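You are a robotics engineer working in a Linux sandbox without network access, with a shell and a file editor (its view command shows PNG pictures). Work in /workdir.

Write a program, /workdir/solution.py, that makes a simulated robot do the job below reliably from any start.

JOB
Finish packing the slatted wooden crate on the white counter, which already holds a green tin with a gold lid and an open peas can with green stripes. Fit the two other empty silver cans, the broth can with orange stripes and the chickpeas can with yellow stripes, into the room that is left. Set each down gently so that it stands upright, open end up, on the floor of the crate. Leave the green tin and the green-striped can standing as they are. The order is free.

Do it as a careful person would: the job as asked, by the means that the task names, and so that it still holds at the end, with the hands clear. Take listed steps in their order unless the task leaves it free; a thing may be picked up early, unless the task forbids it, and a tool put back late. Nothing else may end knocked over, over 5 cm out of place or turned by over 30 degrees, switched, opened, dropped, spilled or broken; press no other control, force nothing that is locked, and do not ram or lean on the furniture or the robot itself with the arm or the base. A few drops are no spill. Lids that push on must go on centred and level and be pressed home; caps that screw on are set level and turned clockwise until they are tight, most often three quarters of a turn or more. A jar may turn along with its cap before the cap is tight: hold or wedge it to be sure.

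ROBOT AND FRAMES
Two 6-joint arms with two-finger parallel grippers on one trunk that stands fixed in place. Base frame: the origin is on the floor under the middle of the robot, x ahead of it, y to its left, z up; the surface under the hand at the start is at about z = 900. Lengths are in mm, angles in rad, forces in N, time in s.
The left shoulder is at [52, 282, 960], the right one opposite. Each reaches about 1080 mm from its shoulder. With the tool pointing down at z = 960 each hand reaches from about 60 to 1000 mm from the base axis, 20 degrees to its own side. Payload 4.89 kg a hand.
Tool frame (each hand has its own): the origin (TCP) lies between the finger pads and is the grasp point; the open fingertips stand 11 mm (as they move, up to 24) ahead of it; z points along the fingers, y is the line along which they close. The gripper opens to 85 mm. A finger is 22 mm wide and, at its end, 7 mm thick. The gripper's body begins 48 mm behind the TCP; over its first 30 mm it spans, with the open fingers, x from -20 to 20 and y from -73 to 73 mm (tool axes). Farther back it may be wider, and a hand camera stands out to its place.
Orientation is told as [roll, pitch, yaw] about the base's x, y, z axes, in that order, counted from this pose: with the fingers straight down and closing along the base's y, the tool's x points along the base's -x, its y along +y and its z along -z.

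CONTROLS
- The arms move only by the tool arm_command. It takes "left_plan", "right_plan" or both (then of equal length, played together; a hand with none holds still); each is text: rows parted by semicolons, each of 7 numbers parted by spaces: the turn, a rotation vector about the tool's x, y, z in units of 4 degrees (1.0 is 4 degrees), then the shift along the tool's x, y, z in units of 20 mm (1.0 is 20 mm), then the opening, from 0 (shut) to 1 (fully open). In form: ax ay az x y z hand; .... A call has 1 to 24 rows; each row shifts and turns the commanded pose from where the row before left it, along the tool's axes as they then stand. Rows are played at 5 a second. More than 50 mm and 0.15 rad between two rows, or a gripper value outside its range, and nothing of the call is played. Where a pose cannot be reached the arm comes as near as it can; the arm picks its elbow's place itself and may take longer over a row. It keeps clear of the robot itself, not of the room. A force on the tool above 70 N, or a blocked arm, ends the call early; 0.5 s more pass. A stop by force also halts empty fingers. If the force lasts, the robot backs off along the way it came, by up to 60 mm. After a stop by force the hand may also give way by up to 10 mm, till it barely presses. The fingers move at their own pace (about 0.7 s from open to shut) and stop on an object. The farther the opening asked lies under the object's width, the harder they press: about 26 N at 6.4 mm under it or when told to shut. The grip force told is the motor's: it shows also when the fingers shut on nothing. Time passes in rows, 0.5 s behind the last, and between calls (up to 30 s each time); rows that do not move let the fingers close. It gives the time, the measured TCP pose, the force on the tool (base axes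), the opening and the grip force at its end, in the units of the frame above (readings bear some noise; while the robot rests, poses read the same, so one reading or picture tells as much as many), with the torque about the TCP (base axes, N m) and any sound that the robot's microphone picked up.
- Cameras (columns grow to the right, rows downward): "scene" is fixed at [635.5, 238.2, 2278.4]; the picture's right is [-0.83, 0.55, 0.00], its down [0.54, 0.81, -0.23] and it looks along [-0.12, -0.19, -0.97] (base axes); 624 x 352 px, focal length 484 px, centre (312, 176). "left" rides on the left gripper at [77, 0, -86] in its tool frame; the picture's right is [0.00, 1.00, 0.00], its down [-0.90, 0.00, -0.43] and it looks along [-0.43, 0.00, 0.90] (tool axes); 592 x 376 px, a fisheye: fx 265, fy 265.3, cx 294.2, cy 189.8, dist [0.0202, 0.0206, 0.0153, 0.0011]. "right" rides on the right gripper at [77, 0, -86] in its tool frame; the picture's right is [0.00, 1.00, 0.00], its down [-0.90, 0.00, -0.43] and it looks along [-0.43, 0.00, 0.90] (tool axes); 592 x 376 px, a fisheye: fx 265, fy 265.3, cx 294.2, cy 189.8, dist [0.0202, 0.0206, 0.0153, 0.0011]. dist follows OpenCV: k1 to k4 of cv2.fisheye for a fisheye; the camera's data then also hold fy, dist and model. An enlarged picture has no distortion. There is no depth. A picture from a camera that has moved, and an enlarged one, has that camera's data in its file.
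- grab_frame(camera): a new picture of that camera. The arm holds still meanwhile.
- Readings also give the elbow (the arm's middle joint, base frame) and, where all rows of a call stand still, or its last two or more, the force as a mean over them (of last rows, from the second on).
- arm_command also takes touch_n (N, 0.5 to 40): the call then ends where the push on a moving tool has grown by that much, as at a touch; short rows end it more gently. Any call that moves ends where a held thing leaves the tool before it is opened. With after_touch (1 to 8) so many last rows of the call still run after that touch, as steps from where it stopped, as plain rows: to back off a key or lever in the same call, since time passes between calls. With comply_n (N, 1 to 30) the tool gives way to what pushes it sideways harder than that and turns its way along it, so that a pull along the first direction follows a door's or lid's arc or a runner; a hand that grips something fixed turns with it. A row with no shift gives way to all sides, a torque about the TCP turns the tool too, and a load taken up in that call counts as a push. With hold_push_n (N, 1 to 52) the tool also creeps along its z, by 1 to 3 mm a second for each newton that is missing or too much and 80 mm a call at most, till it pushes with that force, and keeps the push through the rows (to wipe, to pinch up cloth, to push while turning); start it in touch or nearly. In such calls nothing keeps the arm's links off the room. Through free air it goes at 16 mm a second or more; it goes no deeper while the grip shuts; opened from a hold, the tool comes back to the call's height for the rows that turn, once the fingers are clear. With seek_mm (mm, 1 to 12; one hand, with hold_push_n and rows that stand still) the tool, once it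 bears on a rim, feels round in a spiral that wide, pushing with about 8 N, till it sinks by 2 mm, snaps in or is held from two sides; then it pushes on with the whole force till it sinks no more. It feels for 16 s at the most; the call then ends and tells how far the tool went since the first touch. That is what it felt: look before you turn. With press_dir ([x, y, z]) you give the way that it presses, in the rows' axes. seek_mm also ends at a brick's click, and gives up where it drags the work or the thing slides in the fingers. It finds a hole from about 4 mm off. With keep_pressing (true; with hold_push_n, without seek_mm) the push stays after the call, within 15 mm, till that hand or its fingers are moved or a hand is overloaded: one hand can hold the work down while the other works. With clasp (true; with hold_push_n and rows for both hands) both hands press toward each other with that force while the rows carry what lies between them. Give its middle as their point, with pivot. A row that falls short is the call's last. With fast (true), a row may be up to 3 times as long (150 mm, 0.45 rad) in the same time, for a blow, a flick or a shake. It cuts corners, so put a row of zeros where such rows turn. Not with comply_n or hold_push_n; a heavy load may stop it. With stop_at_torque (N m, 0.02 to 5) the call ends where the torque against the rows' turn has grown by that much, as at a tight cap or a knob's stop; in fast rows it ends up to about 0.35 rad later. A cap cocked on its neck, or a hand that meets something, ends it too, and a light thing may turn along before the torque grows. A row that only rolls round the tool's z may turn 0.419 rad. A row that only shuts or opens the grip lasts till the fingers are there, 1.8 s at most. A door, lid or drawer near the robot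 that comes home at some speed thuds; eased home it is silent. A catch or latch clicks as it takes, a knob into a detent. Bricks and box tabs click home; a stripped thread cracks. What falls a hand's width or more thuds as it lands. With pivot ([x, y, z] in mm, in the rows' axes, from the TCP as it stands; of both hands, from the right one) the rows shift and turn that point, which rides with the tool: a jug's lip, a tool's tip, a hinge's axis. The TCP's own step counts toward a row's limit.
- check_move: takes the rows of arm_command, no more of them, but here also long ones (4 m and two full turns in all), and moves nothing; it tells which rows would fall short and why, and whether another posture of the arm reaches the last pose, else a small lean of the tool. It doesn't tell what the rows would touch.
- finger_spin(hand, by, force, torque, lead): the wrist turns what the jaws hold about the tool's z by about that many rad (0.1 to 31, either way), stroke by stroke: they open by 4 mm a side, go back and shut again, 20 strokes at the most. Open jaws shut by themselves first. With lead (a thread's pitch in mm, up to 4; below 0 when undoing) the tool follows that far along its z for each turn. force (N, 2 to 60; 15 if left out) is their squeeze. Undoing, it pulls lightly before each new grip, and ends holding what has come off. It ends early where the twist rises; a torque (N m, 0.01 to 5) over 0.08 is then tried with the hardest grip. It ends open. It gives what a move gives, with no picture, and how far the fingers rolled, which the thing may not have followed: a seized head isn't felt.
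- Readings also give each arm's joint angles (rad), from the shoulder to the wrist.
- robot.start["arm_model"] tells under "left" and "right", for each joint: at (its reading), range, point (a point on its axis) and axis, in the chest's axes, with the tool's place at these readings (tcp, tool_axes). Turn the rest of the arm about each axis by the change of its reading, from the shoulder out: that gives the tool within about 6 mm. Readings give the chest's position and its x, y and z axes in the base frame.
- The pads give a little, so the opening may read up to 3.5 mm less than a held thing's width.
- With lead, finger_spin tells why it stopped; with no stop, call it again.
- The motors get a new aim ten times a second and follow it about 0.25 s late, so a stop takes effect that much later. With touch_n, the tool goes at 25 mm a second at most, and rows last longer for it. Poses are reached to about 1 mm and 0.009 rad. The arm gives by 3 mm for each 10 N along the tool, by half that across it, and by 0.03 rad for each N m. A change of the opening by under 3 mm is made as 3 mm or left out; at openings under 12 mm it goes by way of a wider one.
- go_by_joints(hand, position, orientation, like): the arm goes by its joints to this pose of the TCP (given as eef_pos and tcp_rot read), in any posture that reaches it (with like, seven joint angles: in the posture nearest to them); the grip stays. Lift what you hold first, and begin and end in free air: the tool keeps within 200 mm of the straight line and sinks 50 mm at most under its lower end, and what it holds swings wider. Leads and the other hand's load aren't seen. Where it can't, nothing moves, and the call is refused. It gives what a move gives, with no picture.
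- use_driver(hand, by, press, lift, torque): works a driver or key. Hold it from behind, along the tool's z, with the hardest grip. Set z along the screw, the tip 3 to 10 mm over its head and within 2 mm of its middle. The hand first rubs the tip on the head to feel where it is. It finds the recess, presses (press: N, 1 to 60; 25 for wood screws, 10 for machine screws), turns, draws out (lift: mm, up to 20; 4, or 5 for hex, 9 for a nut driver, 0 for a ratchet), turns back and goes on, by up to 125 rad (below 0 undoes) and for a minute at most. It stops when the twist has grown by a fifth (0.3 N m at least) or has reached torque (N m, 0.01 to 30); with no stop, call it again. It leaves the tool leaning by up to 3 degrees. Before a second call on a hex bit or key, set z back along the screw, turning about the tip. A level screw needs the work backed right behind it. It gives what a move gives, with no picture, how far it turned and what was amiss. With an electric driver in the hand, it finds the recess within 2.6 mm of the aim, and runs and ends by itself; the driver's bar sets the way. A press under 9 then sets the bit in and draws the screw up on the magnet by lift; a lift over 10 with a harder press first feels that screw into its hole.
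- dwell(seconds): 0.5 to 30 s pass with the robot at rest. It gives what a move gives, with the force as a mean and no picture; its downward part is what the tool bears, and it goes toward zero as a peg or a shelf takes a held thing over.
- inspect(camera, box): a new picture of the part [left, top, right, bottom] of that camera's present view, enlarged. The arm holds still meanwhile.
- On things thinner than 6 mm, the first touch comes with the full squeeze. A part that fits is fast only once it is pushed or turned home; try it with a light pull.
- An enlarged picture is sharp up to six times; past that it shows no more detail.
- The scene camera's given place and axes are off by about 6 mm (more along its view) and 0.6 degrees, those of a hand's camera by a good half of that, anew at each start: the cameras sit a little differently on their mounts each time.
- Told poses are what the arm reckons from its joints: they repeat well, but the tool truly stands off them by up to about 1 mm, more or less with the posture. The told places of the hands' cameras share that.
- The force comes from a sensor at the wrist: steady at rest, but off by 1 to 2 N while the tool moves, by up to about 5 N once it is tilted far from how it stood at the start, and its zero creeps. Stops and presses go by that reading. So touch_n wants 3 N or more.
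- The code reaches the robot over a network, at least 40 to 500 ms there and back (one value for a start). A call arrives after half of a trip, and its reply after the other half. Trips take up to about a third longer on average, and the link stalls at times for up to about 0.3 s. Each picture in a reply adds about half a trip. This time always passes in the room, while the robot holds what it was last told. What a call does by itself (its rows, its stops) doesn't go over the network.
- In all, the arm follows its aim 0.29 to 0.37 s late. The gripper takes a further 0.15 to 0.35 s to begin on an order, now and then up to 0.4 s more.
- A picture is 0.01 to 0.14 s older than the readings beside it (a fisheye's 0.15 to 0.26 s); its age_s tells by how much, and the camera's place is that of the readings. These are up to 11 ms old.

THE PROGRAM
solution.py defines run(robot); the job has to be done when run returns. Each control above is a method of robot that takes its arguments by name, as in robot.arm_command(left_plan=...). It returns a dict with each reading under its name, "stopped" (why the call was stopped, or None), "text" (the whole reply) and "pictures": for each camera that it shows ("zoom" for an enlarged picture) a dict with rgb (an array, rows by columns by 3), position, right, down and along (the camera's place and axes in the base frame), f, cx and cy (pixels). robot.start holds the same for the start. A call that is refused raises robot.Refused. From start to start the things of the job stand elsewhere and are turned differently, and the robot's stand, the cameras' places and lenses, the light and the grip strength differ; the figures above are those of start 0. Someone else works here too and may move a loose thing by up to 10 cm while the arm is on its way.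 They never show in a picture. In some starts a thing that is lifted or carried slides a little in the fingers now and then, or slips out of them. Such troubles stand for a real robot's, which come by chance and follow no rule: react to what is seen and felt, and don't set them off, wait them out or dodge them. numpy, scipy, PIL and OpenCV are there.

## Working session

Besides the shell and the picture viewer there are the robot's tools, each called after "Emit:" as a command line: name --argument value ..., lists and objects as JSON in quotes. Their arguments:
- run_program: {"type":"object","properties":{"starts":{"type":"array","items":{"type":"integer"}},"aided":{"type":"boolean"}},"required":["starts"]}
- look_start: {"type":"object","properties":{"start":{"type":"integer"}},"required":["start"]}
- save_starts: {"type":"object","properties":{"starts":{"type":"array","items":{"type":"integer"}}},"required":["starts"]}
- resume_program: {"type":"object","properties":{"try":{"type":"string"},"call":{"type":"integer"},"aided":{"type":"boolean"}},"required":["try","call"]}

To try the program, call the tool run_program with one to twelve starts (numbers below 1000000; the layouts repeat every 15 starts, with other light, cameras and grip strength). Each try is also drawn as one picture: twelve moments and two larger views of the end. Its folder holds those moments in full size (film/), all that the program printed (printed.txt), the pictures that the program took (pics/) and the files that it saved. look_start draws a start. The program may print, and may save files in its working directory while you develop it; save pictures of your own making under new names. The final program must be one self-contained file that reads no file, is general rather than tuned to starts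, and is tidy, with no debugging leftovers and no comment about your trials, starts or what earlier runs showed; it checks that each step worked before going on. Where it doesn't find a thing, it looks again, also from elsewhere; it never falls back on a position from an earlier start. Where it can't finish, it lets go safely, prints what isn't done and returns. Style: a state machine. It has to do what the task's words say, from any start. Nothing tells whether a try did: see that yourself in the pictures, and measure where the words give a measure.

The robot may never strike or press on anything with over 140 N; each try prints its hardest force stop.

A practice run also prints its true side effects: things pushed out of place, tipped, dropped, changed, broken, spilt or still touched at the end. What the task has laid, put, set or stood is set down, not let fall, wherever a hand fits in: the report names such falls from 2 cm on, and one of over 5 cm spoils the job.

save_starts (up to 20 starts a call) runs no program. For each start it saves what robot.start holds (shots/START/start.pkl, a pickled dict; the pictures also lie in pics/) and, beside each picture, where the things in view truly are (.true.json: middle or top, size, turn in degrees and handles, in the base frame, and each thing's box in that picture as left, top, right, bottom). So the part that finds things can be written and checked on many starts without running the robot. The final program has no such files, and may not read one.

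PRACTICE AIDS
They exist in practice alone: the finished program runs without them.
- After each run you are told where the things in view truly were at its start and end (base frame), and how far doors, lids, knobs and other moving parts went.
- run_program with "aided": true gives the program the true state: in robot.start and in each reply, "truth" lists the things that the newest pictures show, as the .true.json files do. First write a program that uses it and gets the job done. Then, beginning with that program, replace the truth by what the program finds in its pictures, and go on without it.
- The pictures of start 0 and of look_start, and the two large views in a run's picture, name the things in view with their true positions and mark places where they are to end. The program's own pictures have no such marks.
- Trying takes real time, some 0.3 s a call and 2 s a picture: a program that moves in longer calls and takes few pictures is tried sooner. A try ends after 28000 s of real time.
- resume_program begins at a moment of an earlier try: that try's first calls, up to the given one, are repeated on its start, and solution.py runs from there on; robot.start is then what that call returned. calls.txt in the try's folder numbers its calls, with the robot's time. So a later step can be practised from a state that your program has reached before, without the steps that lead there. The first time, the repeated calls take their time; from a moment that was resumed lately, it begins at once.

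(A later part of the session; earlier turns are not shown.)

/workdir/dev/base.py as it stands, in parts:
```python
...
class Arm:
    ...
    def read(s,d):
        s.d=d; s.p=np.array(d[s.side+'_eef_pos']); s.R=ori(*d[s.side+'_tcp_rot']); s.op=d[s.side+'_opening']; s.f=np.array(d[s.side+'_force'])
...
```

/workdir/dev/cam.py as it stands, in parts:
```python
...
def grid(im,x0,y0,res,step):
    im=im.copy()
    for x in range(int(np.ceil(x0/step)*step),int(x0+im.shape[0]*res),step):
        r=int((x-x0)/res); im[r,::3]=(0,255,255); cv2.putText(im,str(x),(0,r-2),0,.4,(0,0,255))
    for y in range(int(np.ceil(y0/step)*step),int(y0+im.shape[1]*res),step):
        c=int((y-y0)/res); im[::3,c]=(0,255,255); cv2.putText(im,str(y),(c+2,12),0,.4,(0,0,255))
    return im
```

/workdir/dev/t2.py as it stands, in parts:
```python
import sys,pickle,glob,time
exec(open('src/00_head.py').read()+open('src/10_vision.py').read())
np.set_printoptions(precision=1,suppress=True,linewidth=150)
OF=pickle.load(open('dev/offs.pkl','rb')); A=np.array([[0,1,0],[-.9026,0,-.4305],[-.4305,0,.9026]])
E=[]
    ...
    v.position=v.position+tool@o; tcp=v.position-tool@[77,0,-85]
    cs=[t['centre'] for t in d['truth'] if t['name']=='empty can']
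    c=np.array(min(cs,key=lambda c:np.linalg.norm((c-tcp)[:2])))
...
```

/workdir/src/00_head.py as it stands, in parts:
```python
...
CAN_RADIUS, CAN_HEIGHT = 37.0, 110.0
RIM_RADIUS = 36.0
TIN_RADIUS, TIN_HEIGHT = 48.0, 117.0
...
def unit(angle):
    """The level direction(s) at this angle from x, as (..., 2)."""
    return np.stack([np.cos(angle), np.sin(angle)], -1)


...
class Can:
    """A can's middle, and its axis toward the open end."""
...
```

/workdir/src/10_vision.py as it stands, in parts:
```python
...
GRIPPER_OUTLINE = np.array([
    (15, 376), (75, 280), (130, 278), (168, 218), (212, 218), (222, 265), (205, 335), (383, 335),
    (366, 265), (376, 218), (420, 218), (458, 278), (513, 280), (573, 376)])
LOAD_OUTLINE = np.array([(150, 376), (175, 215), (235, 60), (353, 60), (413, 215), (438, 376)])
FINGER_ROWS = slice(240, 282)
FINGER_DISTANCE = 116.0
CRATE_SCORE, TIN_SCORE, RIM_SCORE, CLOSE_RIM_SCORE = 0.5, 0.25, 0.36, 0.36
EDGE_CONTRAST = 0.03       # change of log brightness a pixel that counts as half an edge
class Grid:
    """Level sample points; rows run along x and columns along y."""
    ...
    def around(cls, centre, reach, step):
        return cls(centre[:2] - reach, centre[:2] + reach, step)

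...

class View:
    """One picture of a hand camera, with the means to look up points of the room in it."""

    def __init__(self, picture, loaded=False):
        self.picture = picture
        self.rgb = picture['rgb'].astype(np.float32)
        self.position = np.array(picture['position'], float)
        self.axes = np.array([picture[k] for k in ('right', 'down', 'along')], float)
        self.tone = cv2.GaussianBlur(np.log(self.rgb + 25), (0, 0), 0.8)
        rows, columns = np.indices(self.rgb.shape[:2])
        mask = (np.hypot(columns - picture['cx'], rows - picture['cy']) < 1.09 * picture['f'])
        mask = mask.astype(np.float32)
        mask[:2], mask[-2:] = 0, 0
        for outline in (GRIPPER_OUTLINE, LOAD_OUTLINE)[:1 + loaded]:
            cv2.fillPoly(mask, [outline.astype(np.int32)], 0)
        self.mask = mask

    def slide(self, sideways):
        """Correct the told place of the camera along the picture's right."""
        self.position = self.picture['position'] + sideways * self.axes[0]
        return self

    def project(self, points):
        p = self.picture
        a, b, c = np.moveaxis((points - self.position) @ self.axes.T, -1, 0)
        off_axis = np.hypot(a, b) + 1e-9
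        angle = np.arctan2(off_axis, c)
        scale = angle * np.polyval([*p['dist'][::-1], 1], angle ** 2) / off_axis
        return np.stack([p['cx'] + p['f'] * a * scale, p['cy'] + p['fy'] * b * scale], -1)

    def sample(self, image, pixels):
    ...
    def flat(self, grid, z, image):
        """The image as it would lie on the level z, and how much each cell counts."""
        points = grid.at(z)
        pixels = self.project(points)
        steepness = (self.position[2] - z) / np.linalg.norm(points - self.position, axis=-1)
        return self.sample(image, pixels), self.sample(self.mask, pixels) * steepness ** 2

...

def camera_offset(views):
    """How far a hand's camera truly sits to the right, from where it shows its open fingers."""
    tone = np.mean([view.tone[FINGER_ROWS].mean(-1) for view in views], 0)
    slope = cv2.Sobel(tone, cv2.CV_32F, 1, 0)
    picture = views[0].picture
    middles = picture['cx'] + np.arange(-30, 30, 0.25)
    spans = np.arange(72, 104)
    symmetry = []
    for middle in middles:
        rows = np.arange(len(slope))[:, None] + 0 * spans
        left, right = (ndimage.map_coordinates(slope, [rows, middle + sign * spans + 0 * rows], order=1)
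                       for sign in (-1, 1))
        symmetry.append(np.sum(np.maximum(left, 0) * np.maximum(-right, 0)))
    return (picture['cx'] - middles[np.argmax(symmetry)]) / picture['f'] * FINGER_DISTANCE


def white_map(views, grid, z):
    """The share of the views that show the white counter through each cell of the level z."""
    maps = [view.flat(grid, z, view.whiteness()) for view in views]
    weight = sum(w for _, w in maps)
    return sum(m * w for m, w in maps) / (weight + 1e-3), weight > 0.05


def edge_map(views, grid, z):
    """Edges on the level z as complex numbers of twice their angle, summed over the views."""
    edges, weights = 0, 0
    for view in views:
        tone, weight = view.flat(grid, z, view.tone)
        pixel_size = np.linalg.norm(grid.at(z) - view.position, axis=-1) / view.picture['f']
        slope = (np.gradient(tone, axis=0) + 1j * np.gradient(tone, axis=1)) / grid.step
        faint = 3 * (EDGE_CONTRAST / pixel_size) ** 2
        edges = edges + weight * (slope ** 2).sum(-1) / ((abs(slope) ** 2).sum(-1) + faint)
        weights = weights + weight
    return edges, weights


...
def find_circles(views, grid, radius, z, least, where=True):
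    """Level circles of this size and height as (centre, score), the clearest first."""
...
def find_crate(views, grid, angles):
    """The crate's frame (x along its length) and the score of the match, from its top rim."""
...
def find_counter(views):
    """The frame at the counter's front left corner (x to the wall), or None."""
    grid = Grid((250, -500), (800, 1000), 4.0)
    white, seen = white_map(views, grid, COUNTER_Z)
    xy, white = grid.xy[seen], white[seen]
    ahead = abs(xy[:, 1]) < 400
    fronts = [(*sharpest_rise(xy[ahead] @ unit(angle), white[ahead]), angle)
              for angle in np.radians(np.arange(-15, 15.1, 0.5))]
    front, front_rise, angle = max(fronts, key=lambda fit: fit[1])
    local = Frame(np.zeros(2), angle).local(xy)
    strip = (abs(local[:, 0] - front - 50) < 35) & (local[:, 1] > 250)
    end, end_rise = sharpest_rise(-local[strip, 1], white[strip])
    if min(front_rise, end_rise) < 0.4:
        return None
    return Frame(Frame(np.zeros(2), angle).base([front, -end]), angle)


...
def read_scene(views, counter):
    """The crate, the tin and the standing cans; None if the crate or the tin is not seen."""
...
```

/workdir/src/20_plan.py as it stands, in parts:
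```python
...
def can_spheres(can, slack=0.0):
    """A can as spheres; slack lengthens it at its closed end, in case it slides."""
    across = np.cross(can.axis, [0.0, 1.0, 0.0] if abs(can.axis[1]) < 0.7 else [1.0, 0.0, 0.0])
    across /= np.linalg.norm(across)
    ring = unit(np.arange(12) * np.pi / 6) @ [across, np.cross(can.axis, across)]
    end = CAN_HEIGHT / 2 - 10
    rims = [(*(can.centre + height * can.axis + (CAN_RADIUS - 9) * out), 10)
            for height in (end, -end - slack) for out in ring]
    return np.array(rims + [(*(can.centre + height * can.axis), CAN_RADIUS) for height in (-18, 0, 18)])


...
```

```bash
cd /workdir; python - <<'E'
s=open('src/10_vision.py').read()
s=s.replace('''FINGER_ROWS = slice(240, 282)
FINGER_DISTANCE = 116.0
''','''# The edges of one open finger's pad that its camera sees, from end to end in the tool frame.
PAD_EDGES = np.array([
    [(10.6, 45.0, 9), (10.6, 45.0, -23)], [(10.6, 49.7, 10), (10.6, 49.7, -23)],
    [(10.6, 45.0, -24.8), (10.6, 49.7, -24.8)], [(10.6, 45.0, 10.7), (10.6, 49.7, 10.7)],
    [(8.6, 42.6, 10.7), (-8.6, 42.6, 10.7)], [(-10.6, 42.6, 9), (-10.6, 42.6, -21)]])
''')
a=s.index('class View'); b=s.index('    def project')
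s=s[:a]+'''class View:
    """One picture of a hand camera, with the means to look up points of the room in it."""

    def __init__(self, picture, tcp, tool, loaded=False):
        self.picture, self.tcp, self.tool = picture, tcp, tool
        self.rgb = picture['rgb'].astype(np.float32)
        self.position = np.array(picture['position'], float)
        self.axes = np.array([picture[k] for k in ('right', 'down', 'along')], float)
        self.tone = cv2.GaussianBlur(np.log(self.rgb + 25), (0, 0), 0.8)
        rows, columns = np.indices(self.rgb.shape[:2])
        mask = (np.hypot(columns - picture['cx'], rows - picture['cy']) < 1.09 * picture['f'])
        mask = mask.astype(np.float32)
        mask[:2], mask[-2:] = 0, 0
        for outline in (GRIPPER_OUTLINE, LOAD_OUTLINE)[:1 + loaded]:
            cv2.fillPoly(mask, [outline.astype(np.int32)], 0)
        self.mask = mask

    def remount(self, offset):
        """Correct the told place of the camera by an offset in the tool frame."""
        self.position = self.picture['position'] + self.tool @ offset
        return self

'''+s[b:]
a=s.index('def camera_offset'); b=s.index('def white_map')
s=s[:a]+'''def edge_field(tone, contrast):
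    """A colour image's edges as complex numbers of twice their angle, 1 long at the most."""
    slope = np.gradient(tone, axis=0) + 1j * np.gradient(tone, axis=1)
    return (slope ** 2).sum(-1) / ((abs(slope) ** 2).sum(-1) + 3 * contrast ** 2)


def follow_edges(view, edges, points, tangents):
    """How well the picture's edges follow outlines in the room; points are (..., along one, 3)."""
    pixels = view.project(points)
    run = (view.project(points + tangents) - pixels) @ [1j, 1]
    found = ndimage.map_coordinates(edges, [pixels[..., 1], pixels[..., 0]], order=1)
    return -(found * (run.conj() / abs(run)) ** 2).real.mean(-1)


def best_shift(view, edges, points, tangents, reach):
    """The shift in the tool frame that lays an outline of that frame on the edges, and its score."""
    shift = np.zeros(3)
    for reach, step in ((np.array(reach), 1.2), (np.minimum(reach, 1.2), 0.3)):
        shifts = shift + np.mgrid[tuple(slice(-r, r + 0.01, step) for r in reach)].reshape(3, -1).T
        moved = view.tcp + (points + shifts[:, None]) @ view.tool.T
        scores = follow_edges(view, edges, moved, tangents @ view.tool.T)
        shift = shifts[np.argmax(scores)]
    return shift, scores.max()


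def camera_offset(views):
    """Where a hand's camera truly sits, from how it shows the open fingers."""
    first, last = np.vstack([PAD_EDGES, PAD_EDGES * [1, -1, 1]]).transpose(1, 0, 2)
    points = np.linspace(first, last, 10).reshape(-1, 3)
    tangents = np.tile((last - first) / 30, (10, 1))
    edges = np.mean([edge_field(view.tone, 2 * EDGE_CONTRAST) for view in views], 0)
    return -best_shift(views[0].remount(np.zeros(3)), edges, points, tangents, (12, 12, 15))[0]


'''+s[b:]
old=s[s.index("        slope = (np.gradient(tone, axis=0) + 1j * np.gradient(tone, axis=1)) / grid.step"):s.index("        weights = weights + weight")]
s=s.replace(old,"        edges = edges + weight * edge_field(tone, EDGE_CONTRAST * grid.step / pixel_size)\n")
s+='''

def ring(axis, count):
    """Directions all round an axis."""
    across = np.cross(axis, np.eye(3)[np.argmin(abs(axis))])
    across /= np.linalg.norm(across)
    return unit(np.arange(count) * 2 * np.pi / count) @ [across, np.cross(axis, across)]


def find_held_can(view, load):
    """Where the can sits in the fingers, from its rim; None if the rim is not seen."""
    outward = ring(load.axis, 90)
    shift, score = best_shift(view, edge_field(view.tone, EDGE_CONTRAST), load.mouth + RIM_RADIUS * outward,
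                              np.cross(load.axis, outward), (24, 1.2, 36))
    return Can(load.centre + shift, load.axis) if score > HELD_SCORE else None
'''
s=s.replace("CRATE_SCORE, TIN_SCORE, RIM_SCORE, CLOSE_RIM_SCORE = 0.5, 0.25, 0.36, 0.36","CRATE_SCORE, TIN_SCORE, RIM_SCORE, CLOSE_RIM_SCORE, HELD_SCORE = 0.5, 0.25, 0.36, 0.36, 0.35")
open('src/10_vision.py','w').write(s)
h=open('src/00_head.py').read().replace('RIM_RADIUS = 36.0','RIM_RADIUS = 35.5'); open('src/00_head.py','w').write(h)
p=open('src/20_plan.py').read()
old=p[p.index("    across = np.cross(can.axis"):p.index("    end = CAN_HEIGHT / 2 - 10")]
p=p.replace(old,'').replace("for out in ring]","for out in ring(can.axis, 12)]")
open('src/20_plan.py','w').write(p)
E
cat > dev/lib.py <<'E'
import sys,pickle,glob,time
exec(''.join(open(f).read() for f in sorted(glob.glob('/workdir/src/[012]*.py'))))
np.set_printoptions(precision=1,suppress=True,linewidth=170)
AX=np.array([[0,1,0],[-.9026,0,-.4305],[-.4305,0,.9026]])
def mk(p,loaded=False):
    tool=np.array([p[k] for k in('right','down','along')]).T@AX
    return View(p,np.array(p['position'])-tool@[77,0,-85.3],tool,loaded)
def uniq(truth):
    o={}
    for t in truth:
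        c=t.get('centre',t.get('top'))
        o[(t['name'],str(c))]=t
    return list(o.values())
E
cat > dev/tv.py <<'E'
exec(open('dev/lib.py').read())
for f in sorted(glob.glob('runs/006_*/survey.pkl'))[int(sys.argv[1])::2]:
    d=pickle.load(open(f,'rb')); T=uniq(d['truth']); t0=time.time()
    V=[]; offs=[]
    for side in('left','right'):
        vs=[mk(p) for c,p in d['views'] if c==side]; o=camera_offset(vs); offs.append(o); V+=[v.remount(o) for v in vs]
    room=find_counter(V); r2=find_counter([V[2],V[5]])
    sc=read_scene(V,room)
    tc=np.array([t for t in T if t['name']=='crate'][0]['top'][:2])
    print(f[9:16],*offs,'room',room.origin,round(np.degrees(room.angle),1),r2.origin,round(np.degrees(r2.angle),1),'crate',sc.crate.origin-tc,round(np.degrees(sc.crate.angle),1),'tin',sc.tin-tc-(45,115),len(sc.cans),'t',round(time.time()-t0,1))
    G=Grid((350,-750),(1150,750),2.0)
    cans=np.array([t['centre'] for t in T if t['name'] in('empty can','tea tin')])
    for r,z in((RIM_RADIUS,1010),(RIM_RADIUS,1022),(48,1029)):
        out=[]
        for c,s in find_circles(V,G,r,z,.12)[:4]:
            e=c-cans[:,:2]; i=np.argmin(np.linalg.norm(e,axis=1))
            out.append('%.2f'%s+(' z%d %s'%(cans[i,2],e[i]) if np.linalg.norm(e[i])<30 else ' FALSE%s'%c))
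        print('    ',z,' | '.join(out))
E
cat > dev/th.py <<'E'
exec(open('dev/lib.py').read())
OF=pickle.load(open('dev/offs.pkl','rb'))
for f in sorted(glob.glob('runs/005_*/snap_*_held.pkl')):
    d=pickle.load(open(f,'rb')); v=mk(d['pic'],True).remount(OF[f[9:16]+d['cam']])
    cs=[t['centre'] for t in d['truth'] if t['name']=='empty can']
    c=np.array(min(cs,key=lambda c:np.linalg.norm((c-v.tcp))))
    tl=(c-v.tcp)@v.tool
    if np.linalg.norm(tl)>80: continue
    load=Can(np.array([0,0,27.]),np.array([0,0,-1.])); o=ring(load.axis,90); t=time.time()
    sh,s=best_shift(v,edge_field(v.tone,EDGE_CONTRAST),load.mouth+RIM_RADIUS*o,np.cross(load.axis,o),(24,1.2,36))
    out=''
    tc=[t for t in d['truth'] if t['name']=='crate']
    if tc and f[-10] in '37':
        tc=np.array(tc[0]['top'][:2]); cr,cs=find_crate([v],Grid.around(tc,310,3.),np.radians(np.arange(80,101,2))); out='crate %s %.0f %.2f'%(cr.origin-tc,np.degrees(cr.angle),cs)
    print(f[9:],tl,'err',load.centre+sh-tl,'%.2f'%s,out)
E
(python dev/tv.py 0 > /tmp/a.txt 2>&1 & python dev/tv.py 1 > /tmp/b.txt 2>&1; wait); cat /tmp/a.txt /tmp/b.txt; python dev/th.py
```

```text
start1/ [-2.1  1.2  5.4] [-2.4 -0.  -0.9] room [456. 590.] 0.0 [448. 590.] 0.0 crate [ 0.5 -2. ] 90.0 tin [-5.5  0. ] 3 t 6.7
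     1010 0.83 z955 [-1. -3.] | 0.68 z955 [-3. -4.] | 0.38 z967 [ 0. -5.] | 0.30 FALSE[670. 668.]
     1022 0.55 z967 [ 0. -1.] | 0.48 z955 [-7. -3.] | 0.39 z955 [-13.  -4.] | 0.29 z969 [-13.  -6.]
     1029 0.41 z969 [-5.  0.] | 0.28 z967 [ -6. -13.] | 0.25 FALSE[646. 646.] | 0.24 FALSE[848. 498.]
Traceback (most recent call last):
  File "/workdir/dev/tv.py", line 10, in <module>
    print(f[9:16],*offs,'room',room.origin,round(np.degrees(room.angle),1),r2.origin,round(np.degrees(r2.angle),1),'crate',sc.crate.origin-tc,round(np.degrees(sc.crate.angle),1),'tin',sc.tin-tc-(45,115),len(sc.cans),'t',round(time.time()-t0,1))
                                                                           ^^^^^^^^^
AttributeError: 'NoneType' object has no attribute 'origin'
Traceback (most recent call last):
  File "/workdir/dev/tv.py", line 10, in <module>
    print(f[9:16],*offs,'room',room.origin,round(np.degrees(room.angle),1),r2.origin,round(np.degrees(r2.angle),1),'crate',sc.crate.origin-tc,round(np.degrees(sc.crate.angle),1),'tin',sc.tin-tc-(45,115),len(sc.cans),'t',round(time.time()-t0,1))
                                                                           ^^^^^^^^^
AttributeError: 'NoneType' object has no attribute 'origin'
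start15/snap_02_held.pkl [ 0.2 -0.5 27. ] err [1.3 0.5 1.5] 0.77 
start15/snap_03_held.pkl [-0.4  0.  27.2] err [1.9 0.3 1.3] 0.80 crate [-7.  5.] 88 0.36
start15/snap_06_held.pkl [ 0.2  0.2 27.7] err [ 0.7 -0.2  0.8] 0.75 
start15/snap_07_held.pkl [ 0.2  0.3 27.9] err [1.9 0.3 0.3] 0.72 crate [-1. -1.] 90 0.31
start17/snap_02_held.pkl [ 0.5 -0.7 27. ] err [0.7 1.  1.5] 0.64 
start17/snap_03_held.pkl [ 0.6 -0.5 26.8] err [0.6 0.8 1.7] 0.68 crate [ -1. -31.] 88 0.31
start17/snap_06_held.pkl [ 0.6  0.5 28. ] err [ 0.9 -0.5 -0.1] 0.62 
start17/snap_07_held.pkl [ 0.9  0.2 28. ] err [ 0.9  0.1 -1. ] 0.64 crate [-1. -4.] 90 0.29
start23/snap_02_held.pkl [ 0.4  0.4 27.5] err [2.6 0.2 0.1] 0.69 
start23/snap_03_held.pkl [-0.  -0.6 26.9] err [2.4 1.2 1. ] 0.69 crate [ -1. -19.] 90 0.37
start23/snap_06_held.pkl [ 0.3 -0.4 27.6] err [ 1.2  1.  -0. ] 0.67 
start23/snap_07_held.pkl [ 0.8 -0.3 27.9] err [0.1 0.6 0. ] 0.66 crate [-1. -1.] 90 0.38
start24/snap_02_held.pkl [ 0.4 -0.4 28.9] err [ 0.8  0.7 -0.1] 0.81 
start24/snap_03_held.pkl [-0.3  0.3 27.9] err [1.8 0.3 0.9] 0.87 crate [ -7. -19.] 90 0.36
start24/snap_06_held.pkl [ 0.3  0.  26.6] err [0.9 0.3 0.7] 0.78 
start24/snap_07_held.pkl [ 1.   0.6 26.8] err [ 0.2 -0.   0.8] 0.79 crate [ 2. -4.] 90 0.34
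start26/snap_02_held.pkl [-0.8 -0.6 28.3] err [ 2.3  1.2 -0.1] 0.63 
start26/snap_03_held.pkl [ 0.1 -0.3 31. ] err [1.1 0.9 0.8] 0.87 crate [  5. -34.] 92 0.36
start26/snap_06_held.pkl [-0.8 -0.5 28.4] err [ 1.4  0.5 -1.1] 0.62 
start26/snap_07_held.pkl [-0.3 -0.5 27.9] err [ 0.9  0.8 -0.6] 0.63 crate [ 2. -4.] 90 0.35
start27/snap_02_held.pkl [ 0.5 -0.2 25.3] err [0.1 0.8 2.6] 0.70 
start27/snap_03_held.pkl [ 1.4 -0.5 26. ] err [-0.8  1.1  2.2] 0.68 crate [ -1. 125.] 92 0.40
start27/snap_06_held.pkl [ 0.2 -0.  28.5] err [1.  0.3 1.2] 0.77 
start27/snap_07_held.pkl [ 0.5 -0.1 28.6] err [0.7 0.1 1.1] 0.77 crate [-1. -4.] 90 0.38
start28/snap_02_held.pkl [ 1.3 33.2 63.9] err [-26.5 -32.  -18.9] 0.20 
start28/snap_06_held.pkl [ 0.   0.2 26.9] err [ 0.6  0.4 -0.5] 0.59 
start28/snap_07_held.pkl [ 0.8 -0.2 27.3] err [-0.2  1.1 -0.9] 0.62 crate [ 2. -1.] 90 0.36
start30/snap_02_held.pkl [-3.1  0.1 28.4] err [ 0.1 -0.1  1.6] 0.67 
start30/snap_03_held.pkl [-2.9  0.1 28. ] err [-0.1 -0.1  2. ] 0.66 crate [ -1. -22.] 90 0.40
start30/snap_06_held.pkl [-0.3 -0.1 27.5] err [1.2 0.7 0.4] 0.67 
start30/snap_07_held.pkl [ 2.3 -0.1 28.4] err [1.  0.1 1.6] 0.66 crate [ 2. -4.] 90 0.40
start32/snap_02_held.pkl [ 1.   0.1 24.6] err [-0.1  0.5  2.4] 0.69 
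start32/snap_03_held.pkl [-1.3  0.5 25.3] err [-0.8 -0.2  2.6] 0.68 crate [ -1. -16.] 90 0.33
start32/snap_06_held.pkl [ 0.1 -0.4 28.5] err [0.8 0.7 0.6] 0.70 
start32/snap_07_held.pkl [-0.3 -0.  28.9] err [0.6 0.3 0.2] 0.69 crate [-1. -1.] 90 0.36
start38/snap_02_held.pkl [ 0.1 -0.  27.9] err [ 0.8  0.6 -0. ] 0.69 
start38/snap_03_held.pkl [-0.2  0.6 27.9] err [ 0.8  0.  -0. ] 0.68 crate [-1. 32.] 92 0.35
start38/snap_06_held.pkl [-1.2  0.2 27.1] err [ 1.8  0.1 -1. ] 0.69 
start38/snap_07_held.pkl [-0.8 -0.6 27.3] err [ 0.8  0.9 -0.6] 0.70 crate [ 2. -1.] 90 0.33
start39/snap_02_held.pkl [ 0.6  0.3 26.8] err [ 1.2  0.  -0.1] 0.64 
start39/snap_03_held.pkl [ 0.8 -0.8 26.6] err [0.7 1.1 1.6] 0.69 crate [ 2. 29.] 92 0.37
start39/snap_06_held.pkl [-0.2  0.3 26.5] err [ 0.5 -0.3 -0.1] 0.72 
start39/snap_07_held.pkl [-0.  -0.1 27.3] err [-0.6  0.1 -0.3] 0.71 crate [ 2. -1.] 90 0.39
start43/snap_02_held.pkl [ 1.5 33.6 64.8] err [-25.2 -32.1 -21.6] 0.25 
start43/snap_06_held.pkl [ 0.2 -0.3 27.8] err [1.  0.6 0.7] 0.65 
start43/snap_07_held.pkl [ 0.5  0.5 27.6] err [1.3 0.1 0. ] 0.67 crate [ 2. -1.] 90 0.41
```

```bash
cd /workdir; cat > dev/t5.py <<'E'
exec(open('dev/lib.py').read())
from PIL import Image
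ims=[]
for f in sorted(glob.glob('runs/006_*/survey.pkl')):
    d=pickle.load(open(f,'rb')); V=[mk(p) for c,p in d['views']]; S=[mk(d['start'][s]) for s in('left','right')]
    out=[]
    for vs in(V,V[4:],V[4:]+S):
        r=find_counter(vs); out.append(None if r is None else np.r_[r.origin,np.degrees(r.angle)])
    print(f[9:16],*out)
    g=Grid((250,-500),(800,1000),4.); w,seen=white_map(V[4:],g,900); 
    c=sum(v.flat(g,900,v.rgb)[0]*v.flat(g,900,v.rgb)[1][...,None] for v in V[4:])/(sum(v.flat(g,900,v.rgb)[1] for v in V[4:])[...,None]+1e-3)
    ims.append(np.hstack([c,np.dstack([w*255,w*255,seen*100+w*155])]).astype('u1'))
Image.fromarray(np.hstack([np.vstack(ims[:6]),np.vstack(ims[6:])])).save('t.png')
E
python dev/t5.py
```

```text
start1/ [452. 590.   0.] [440.1 589.9   0.5] [452. 594.   0.]
start10 [506.4 590.7  -0.5] None [496. 590.   0.]
start14 [504. 638.   0.] None None
start20 [452. 590.   0.] [452.3 590.7  -0.5] [460.7 591.5  -1. ]
start24 [456. 590.   0.] [444.1 589.9   0.5] [450.1 589.9   0.5]
start27 [452. 686.   0.] [451.3 690.7  -0.5] [459.3 690.7  -0.5]
start28 [404. 642.   0.] [395.5 641.9   0.5] [404. 642.   0.]
start3/ [504. 638.   0.] None [499.4 638.7  -0.5]
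start38 [500. 698.   0.] None [491.1 697.9   0.5]
start4/ [456. 686.   0.] [452. 686.   0.] [456.5 686.7  -0.5]
start6/ [504. 634.   0.] None [496. 634.   0.]
start7/ [508. 634.   0.] None None
```

View /workdir/t.png

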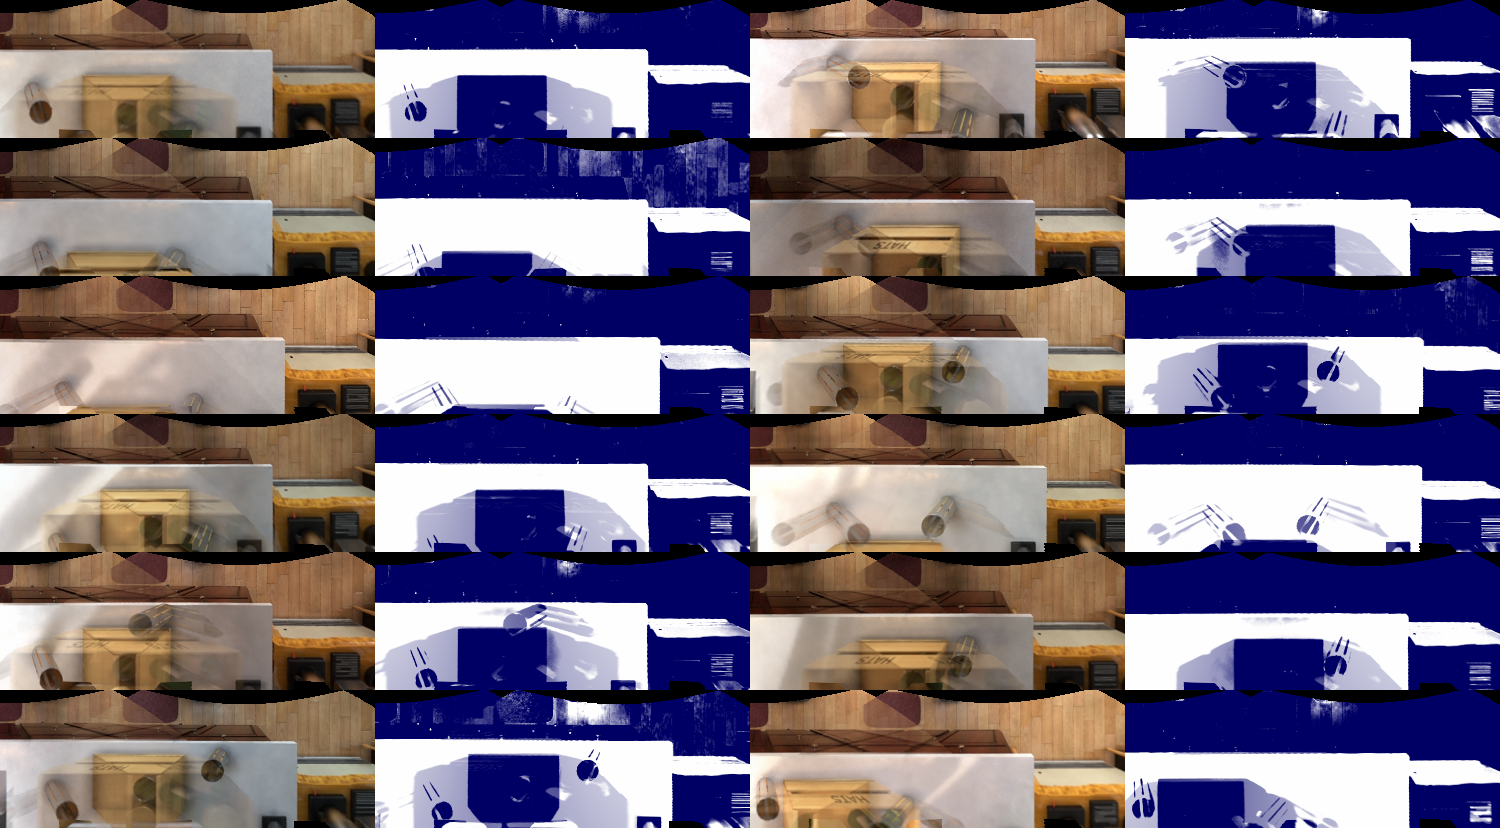

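```bash
cd /workdir; sed -i 's/strip = (abs(local\[:, 0\] - front - 50) < 35)/strip = (abs(local[:, 0] - front - 130) < 120)/' src/10_vision.py; sed -i "s/; r2=find_counter(\[V\[2\],V\[5\]\])//; s/r2.origin,round(np.degrees(r2.angle),1),//" dev/tv.py; (python dev/tv.py 0 > /tmp/a.txt 2>&1 & python dev/tv.py 1 > /tmp/b.txt 2>&1; wait); cat /tmp/a.txt /tmp/b.txt | sed 's/FALSE/F/g'
```

```text
start1/ [-2.1  1.2  5.4] [-2.4 -0.  -0.9] room [456. 590.] 0.0 crate [ 0.5 -2. ] 90.0 tin [-5.5  0. ] 3 t 4.7
     1010 0.83 z955 [-1. -3.] | 0.68 z955 [-3. -4.] | 0.38 z967 [ 0. -5.] | 0.30 F[670. 668.]
     1022 0.55 z967 [ 0. -1.] | 0.48 z955 [-7. -3.] | 0.39 z955 [-13.  -4.] | 0.29 z969 [-13.  -6.]
     1029 0.41 z969 [-5.  0.] | 0.28 z967 [ -6. -13.] | 0.25 F[646. 646.] | 0.24 F[848. 498.]
start14 [1.2 1.5 3. ] [-0.  -0.6  3.6] room [504. 638.] 0.0 crate [-5.  -1.5] 90.0 tin [-11.    2.5] 2 t 5.5
     1010 0.63 z955 [0. 1.] | 0.47 z955 [-7.  0.] | 0.35 F[ 352. -476.] | 0.33 F[ 354. -574.]
     1022 0.36 F[ 350. -476.] | 0.35 z955 [-8.  3.] | 0.34 F[ 350. -570.] | 0.32 z967 [-6.  0.]
     1029 0.35 z969 [-11.   3.] | 0.32 z967 [-10.  20.] | 0.25 F[672. 666.] | 0.24 F[848. 550.]
start24 [1.5 0.6 5.4] [2.1 1.8 5.4] room [456. 586.] 0.0 crate [ 0.5 -1.5] 90.0 tin [-3.5 -3.5] 3 t 5.5
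     1010 0.83 z955 [-2. -2.] | 0.75 z955 [-1. -1.] | 0.34 z967 [ 0. -4.] | 0.30 z969 [-5. -9.]
     1022 0.62 z967 [-2.  0.] | 0.48 z955 [-8. -4.] | 0.32 z969 [-13.  -9.] | 0.32 z955 [-5.  9.]
     1029 0.56 z969 [-3. -3.] | 0.27 z967 [-10. -12.] | 0.26 F[848. 500.] | 0.24 F[644. 640.]
start28 [-3.3 -2.7  0.6] [-1.8 -8.1  1.8] room [404. 638.] 0.0 crate [ 1.5 -2.5] 90.0 tin [-2.5 -2.5] 3 t 5.1
     1010 0.82 z955 [ 0. -3.] | 0.68 z955 [ 0. -2.] | 0.42 z967 [2. 1.] | 0.29 F[352. 510.]
     1022 0.61 z967 [ 0. -1.] | 0.42 z955 [-10.   0.] | 0.33 z955 [-2.  3.] | 0.28 F[350. 510.]
     1029 0.46 z969 [-3. -2.] | 0.34 F[796. 556.] | 0.29 z967 [-12.  -9.] | 0.22 F[616. 674.]
start38 [-1.8  0.9  1.8] [ 0.9 -1.2  2.7] room [495.1 691.9] 0.5 crate [-3.8 -0.6] 89.5 tin [-1.8  3.4] 3 t 4.5
     1010 0.79 z955 [-2.  1.] | 0.68 z955 [-1. -3.] | 0.46 z967 [0. 0.] | 0.34 F[ 352. -564.]
     1022 0.51 z967 [-2.  2.] | 0.43 z955 [-6.  3.] | 0.34 F[ 350. -562.] | 0.33 z955 [-7. -3.]
     1029 0.41 z969 [-3.  3.] | 0.29 z967 [-12.  -6.] | 0.28 F[854. 606.] | 0.23 F[ 360. -656.]
start6/ [-1.2  4.5  0.9] [-0.3 -1.5  0.3] room [504. 634.] 0.0 crate [-0.5 -2. ] 90.0 tin [-4.5 -4. ] 3 t 4.4
     1010 0.77 z955 [-2. -2.] | 0.75 z955 [-2. -1.] | 0.43 z967 [ 4. -1.] | 0.33 F[ 352. -578.]
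     1022 0.59 z967 [ 0. -1.] | 0.36 z955 [-12.   2.] | 0.36 z955 [-8.  1.] | 0.34 F[ 350. -574.]
     1029 0.49 z969 [-5. -4.] | 0.28 z967 [-8. -7.] | 0.24 F[364. 324.] | 0.24 F[1136. -246.]
start10 [ 0.3  0.9 -0.9] [-3.  -0.3 -3.3] room [504. 590.] 0.0 crate [-1. -2.] 90.0 tin [-7. -4.] 3 t 4.9
     1010 0.78 z955 [-4. -1.] | 0.70 z955 [-3. -1.] | 0.34 F[ 352. -592.] | 0.33 F[ 350. -490.]
     1022 0.47 z967 [-3.  0.] | 0.44 z955 [-12.  -3.] | 0.35 F[ 350. -586.] | 0.33 F[ 350. -492.]
     1029 0.37 z969 [-6. -5.] | 0.34 z967 [-7. 18.] | 0.26 F[702. 640.] | 0.24 F[360. 312.]
start20 [ 0.3 -0.9 -3.3] [-1.5  1.2  7.5] room [456. 590.] 0.0 crate [ 0.5 -1. ] 90.0 tin [-3.5  1. ] 3 t 5.4
     1010 0.79 z955 [-2.  1.] | 0.72 z955 [-3.  1.] | 0.42 z967 [2. 1.] | 0.27 F[666. 672.]
     1022 0.64 z967 [0. 1.] | 0.48 z955 [-11.  -5.] | 0.37 z955 [-14.   9.] | 0.30 z969 [-15.   4.]
     1029 0.57 z969 [-5.  0.] | 0.30 z967 [-12.  -9.] | 0.28 F[848. 502.] | 0.24 F[644. 646.]
start27 [ 0.9 -3.  -8.7] [ 2.1 -0.6  0. ] room [452. 690.] 0.0 crate [-3.5 -1. ] 90.0 tin [-1.5  1. ] 3 t 4.2
     1010 0.79 z955 [ 2. -2.] | 0.78 z955 [-4.  0.] | 0.45 z967 [ 2. -4.] | 0.31 z969 [-7. -5.]
     1022 0.59 z967 [-2.  0.] | 0.46 z955 [-12.  -6.] | 0.42 z955 [ 0. -2.] | 0.26 z969 [-11.   3.]
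     1029 0.50 z969 [-1.  1.] | 0.27 z967 [-10.  -6.] | 0.24 F[372. 548.] | 0.22 F[808. 592.]
start3/ [ 2.4 -0.6 -5.7] [-0.9 -3.3  5.4] room [495.6 639.9] 0.5 crate [-2.3  0.4] 90.0 tin [-6.3 -3.6] 3 t 4.9
     1010 0.75 z955 [-2.  0.] | 0.59 z955 [-8. -1.] | 0.43 z967 [2. 8.] | 0.33 F[ 350. -576.]
     1022 0.63 z967 [-4.  2.] | 0.38 z955 [-22.   1.] | 0.33 F[ 350. -572.] | 0.33 z969 [-17.   3.]
     1029 0.56 z969 [-7. -3.] | 0.32 z967 [-12.  12.] | 0.27 F[850. 554.] | 0.23 F[1128. -246.]
start4/ [ 3.9 -0.  -1.2] [-0.  -3.   4.8] room [456. 686.] 0.0 crate [ 0. -1.] 90.0 tin [-6. -5.] 3 t 5.5
     1010 0.82 z955 [-3.  0.] | 0.79 z955 [-1. -3.] | 0.33 z967 [ 5. -2.] | 0.25 z969 [8. 7.]
     1022 0.45 z967 [-1. -2.] | 0.42 z955 [-9.  1.] | 0.41 z955 [-7.  4.] | 0.26 z969 [-6. 15.]
     1029 0.48 z969 [-6. -5.] | 0.37 z967 [-3. 10.] | 0.25 F[806. 574.] | 0.24 F[374. 578.]
start7/ [ 7.2 -1.2 -1.5] [ 3.6 -5.1 -3.6] room [504. 634.] 0.0 crate [ 1. -1.] 90.0 tin [-3. -1.] 3 t 4.2
     1010 0.78 z955 [-1. -3.] | 0.74 z955 [1. 0.] | 0.34 F[ 350. -580.] | 0.33 F[ 350. -482.]
     1022 0.57 z955 [-7.  0.] | 0.51 z967 [ 0. -1.] | 0.48 z955 [-9. -5.] | 0.32 F[ 350. -574.]
     1029 0.40 z969 [-3.  0.] | 0.30 z967 [-4. 13.] | 0.27 F[1134. -244.] | 0.23 F[894. 552.]
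```

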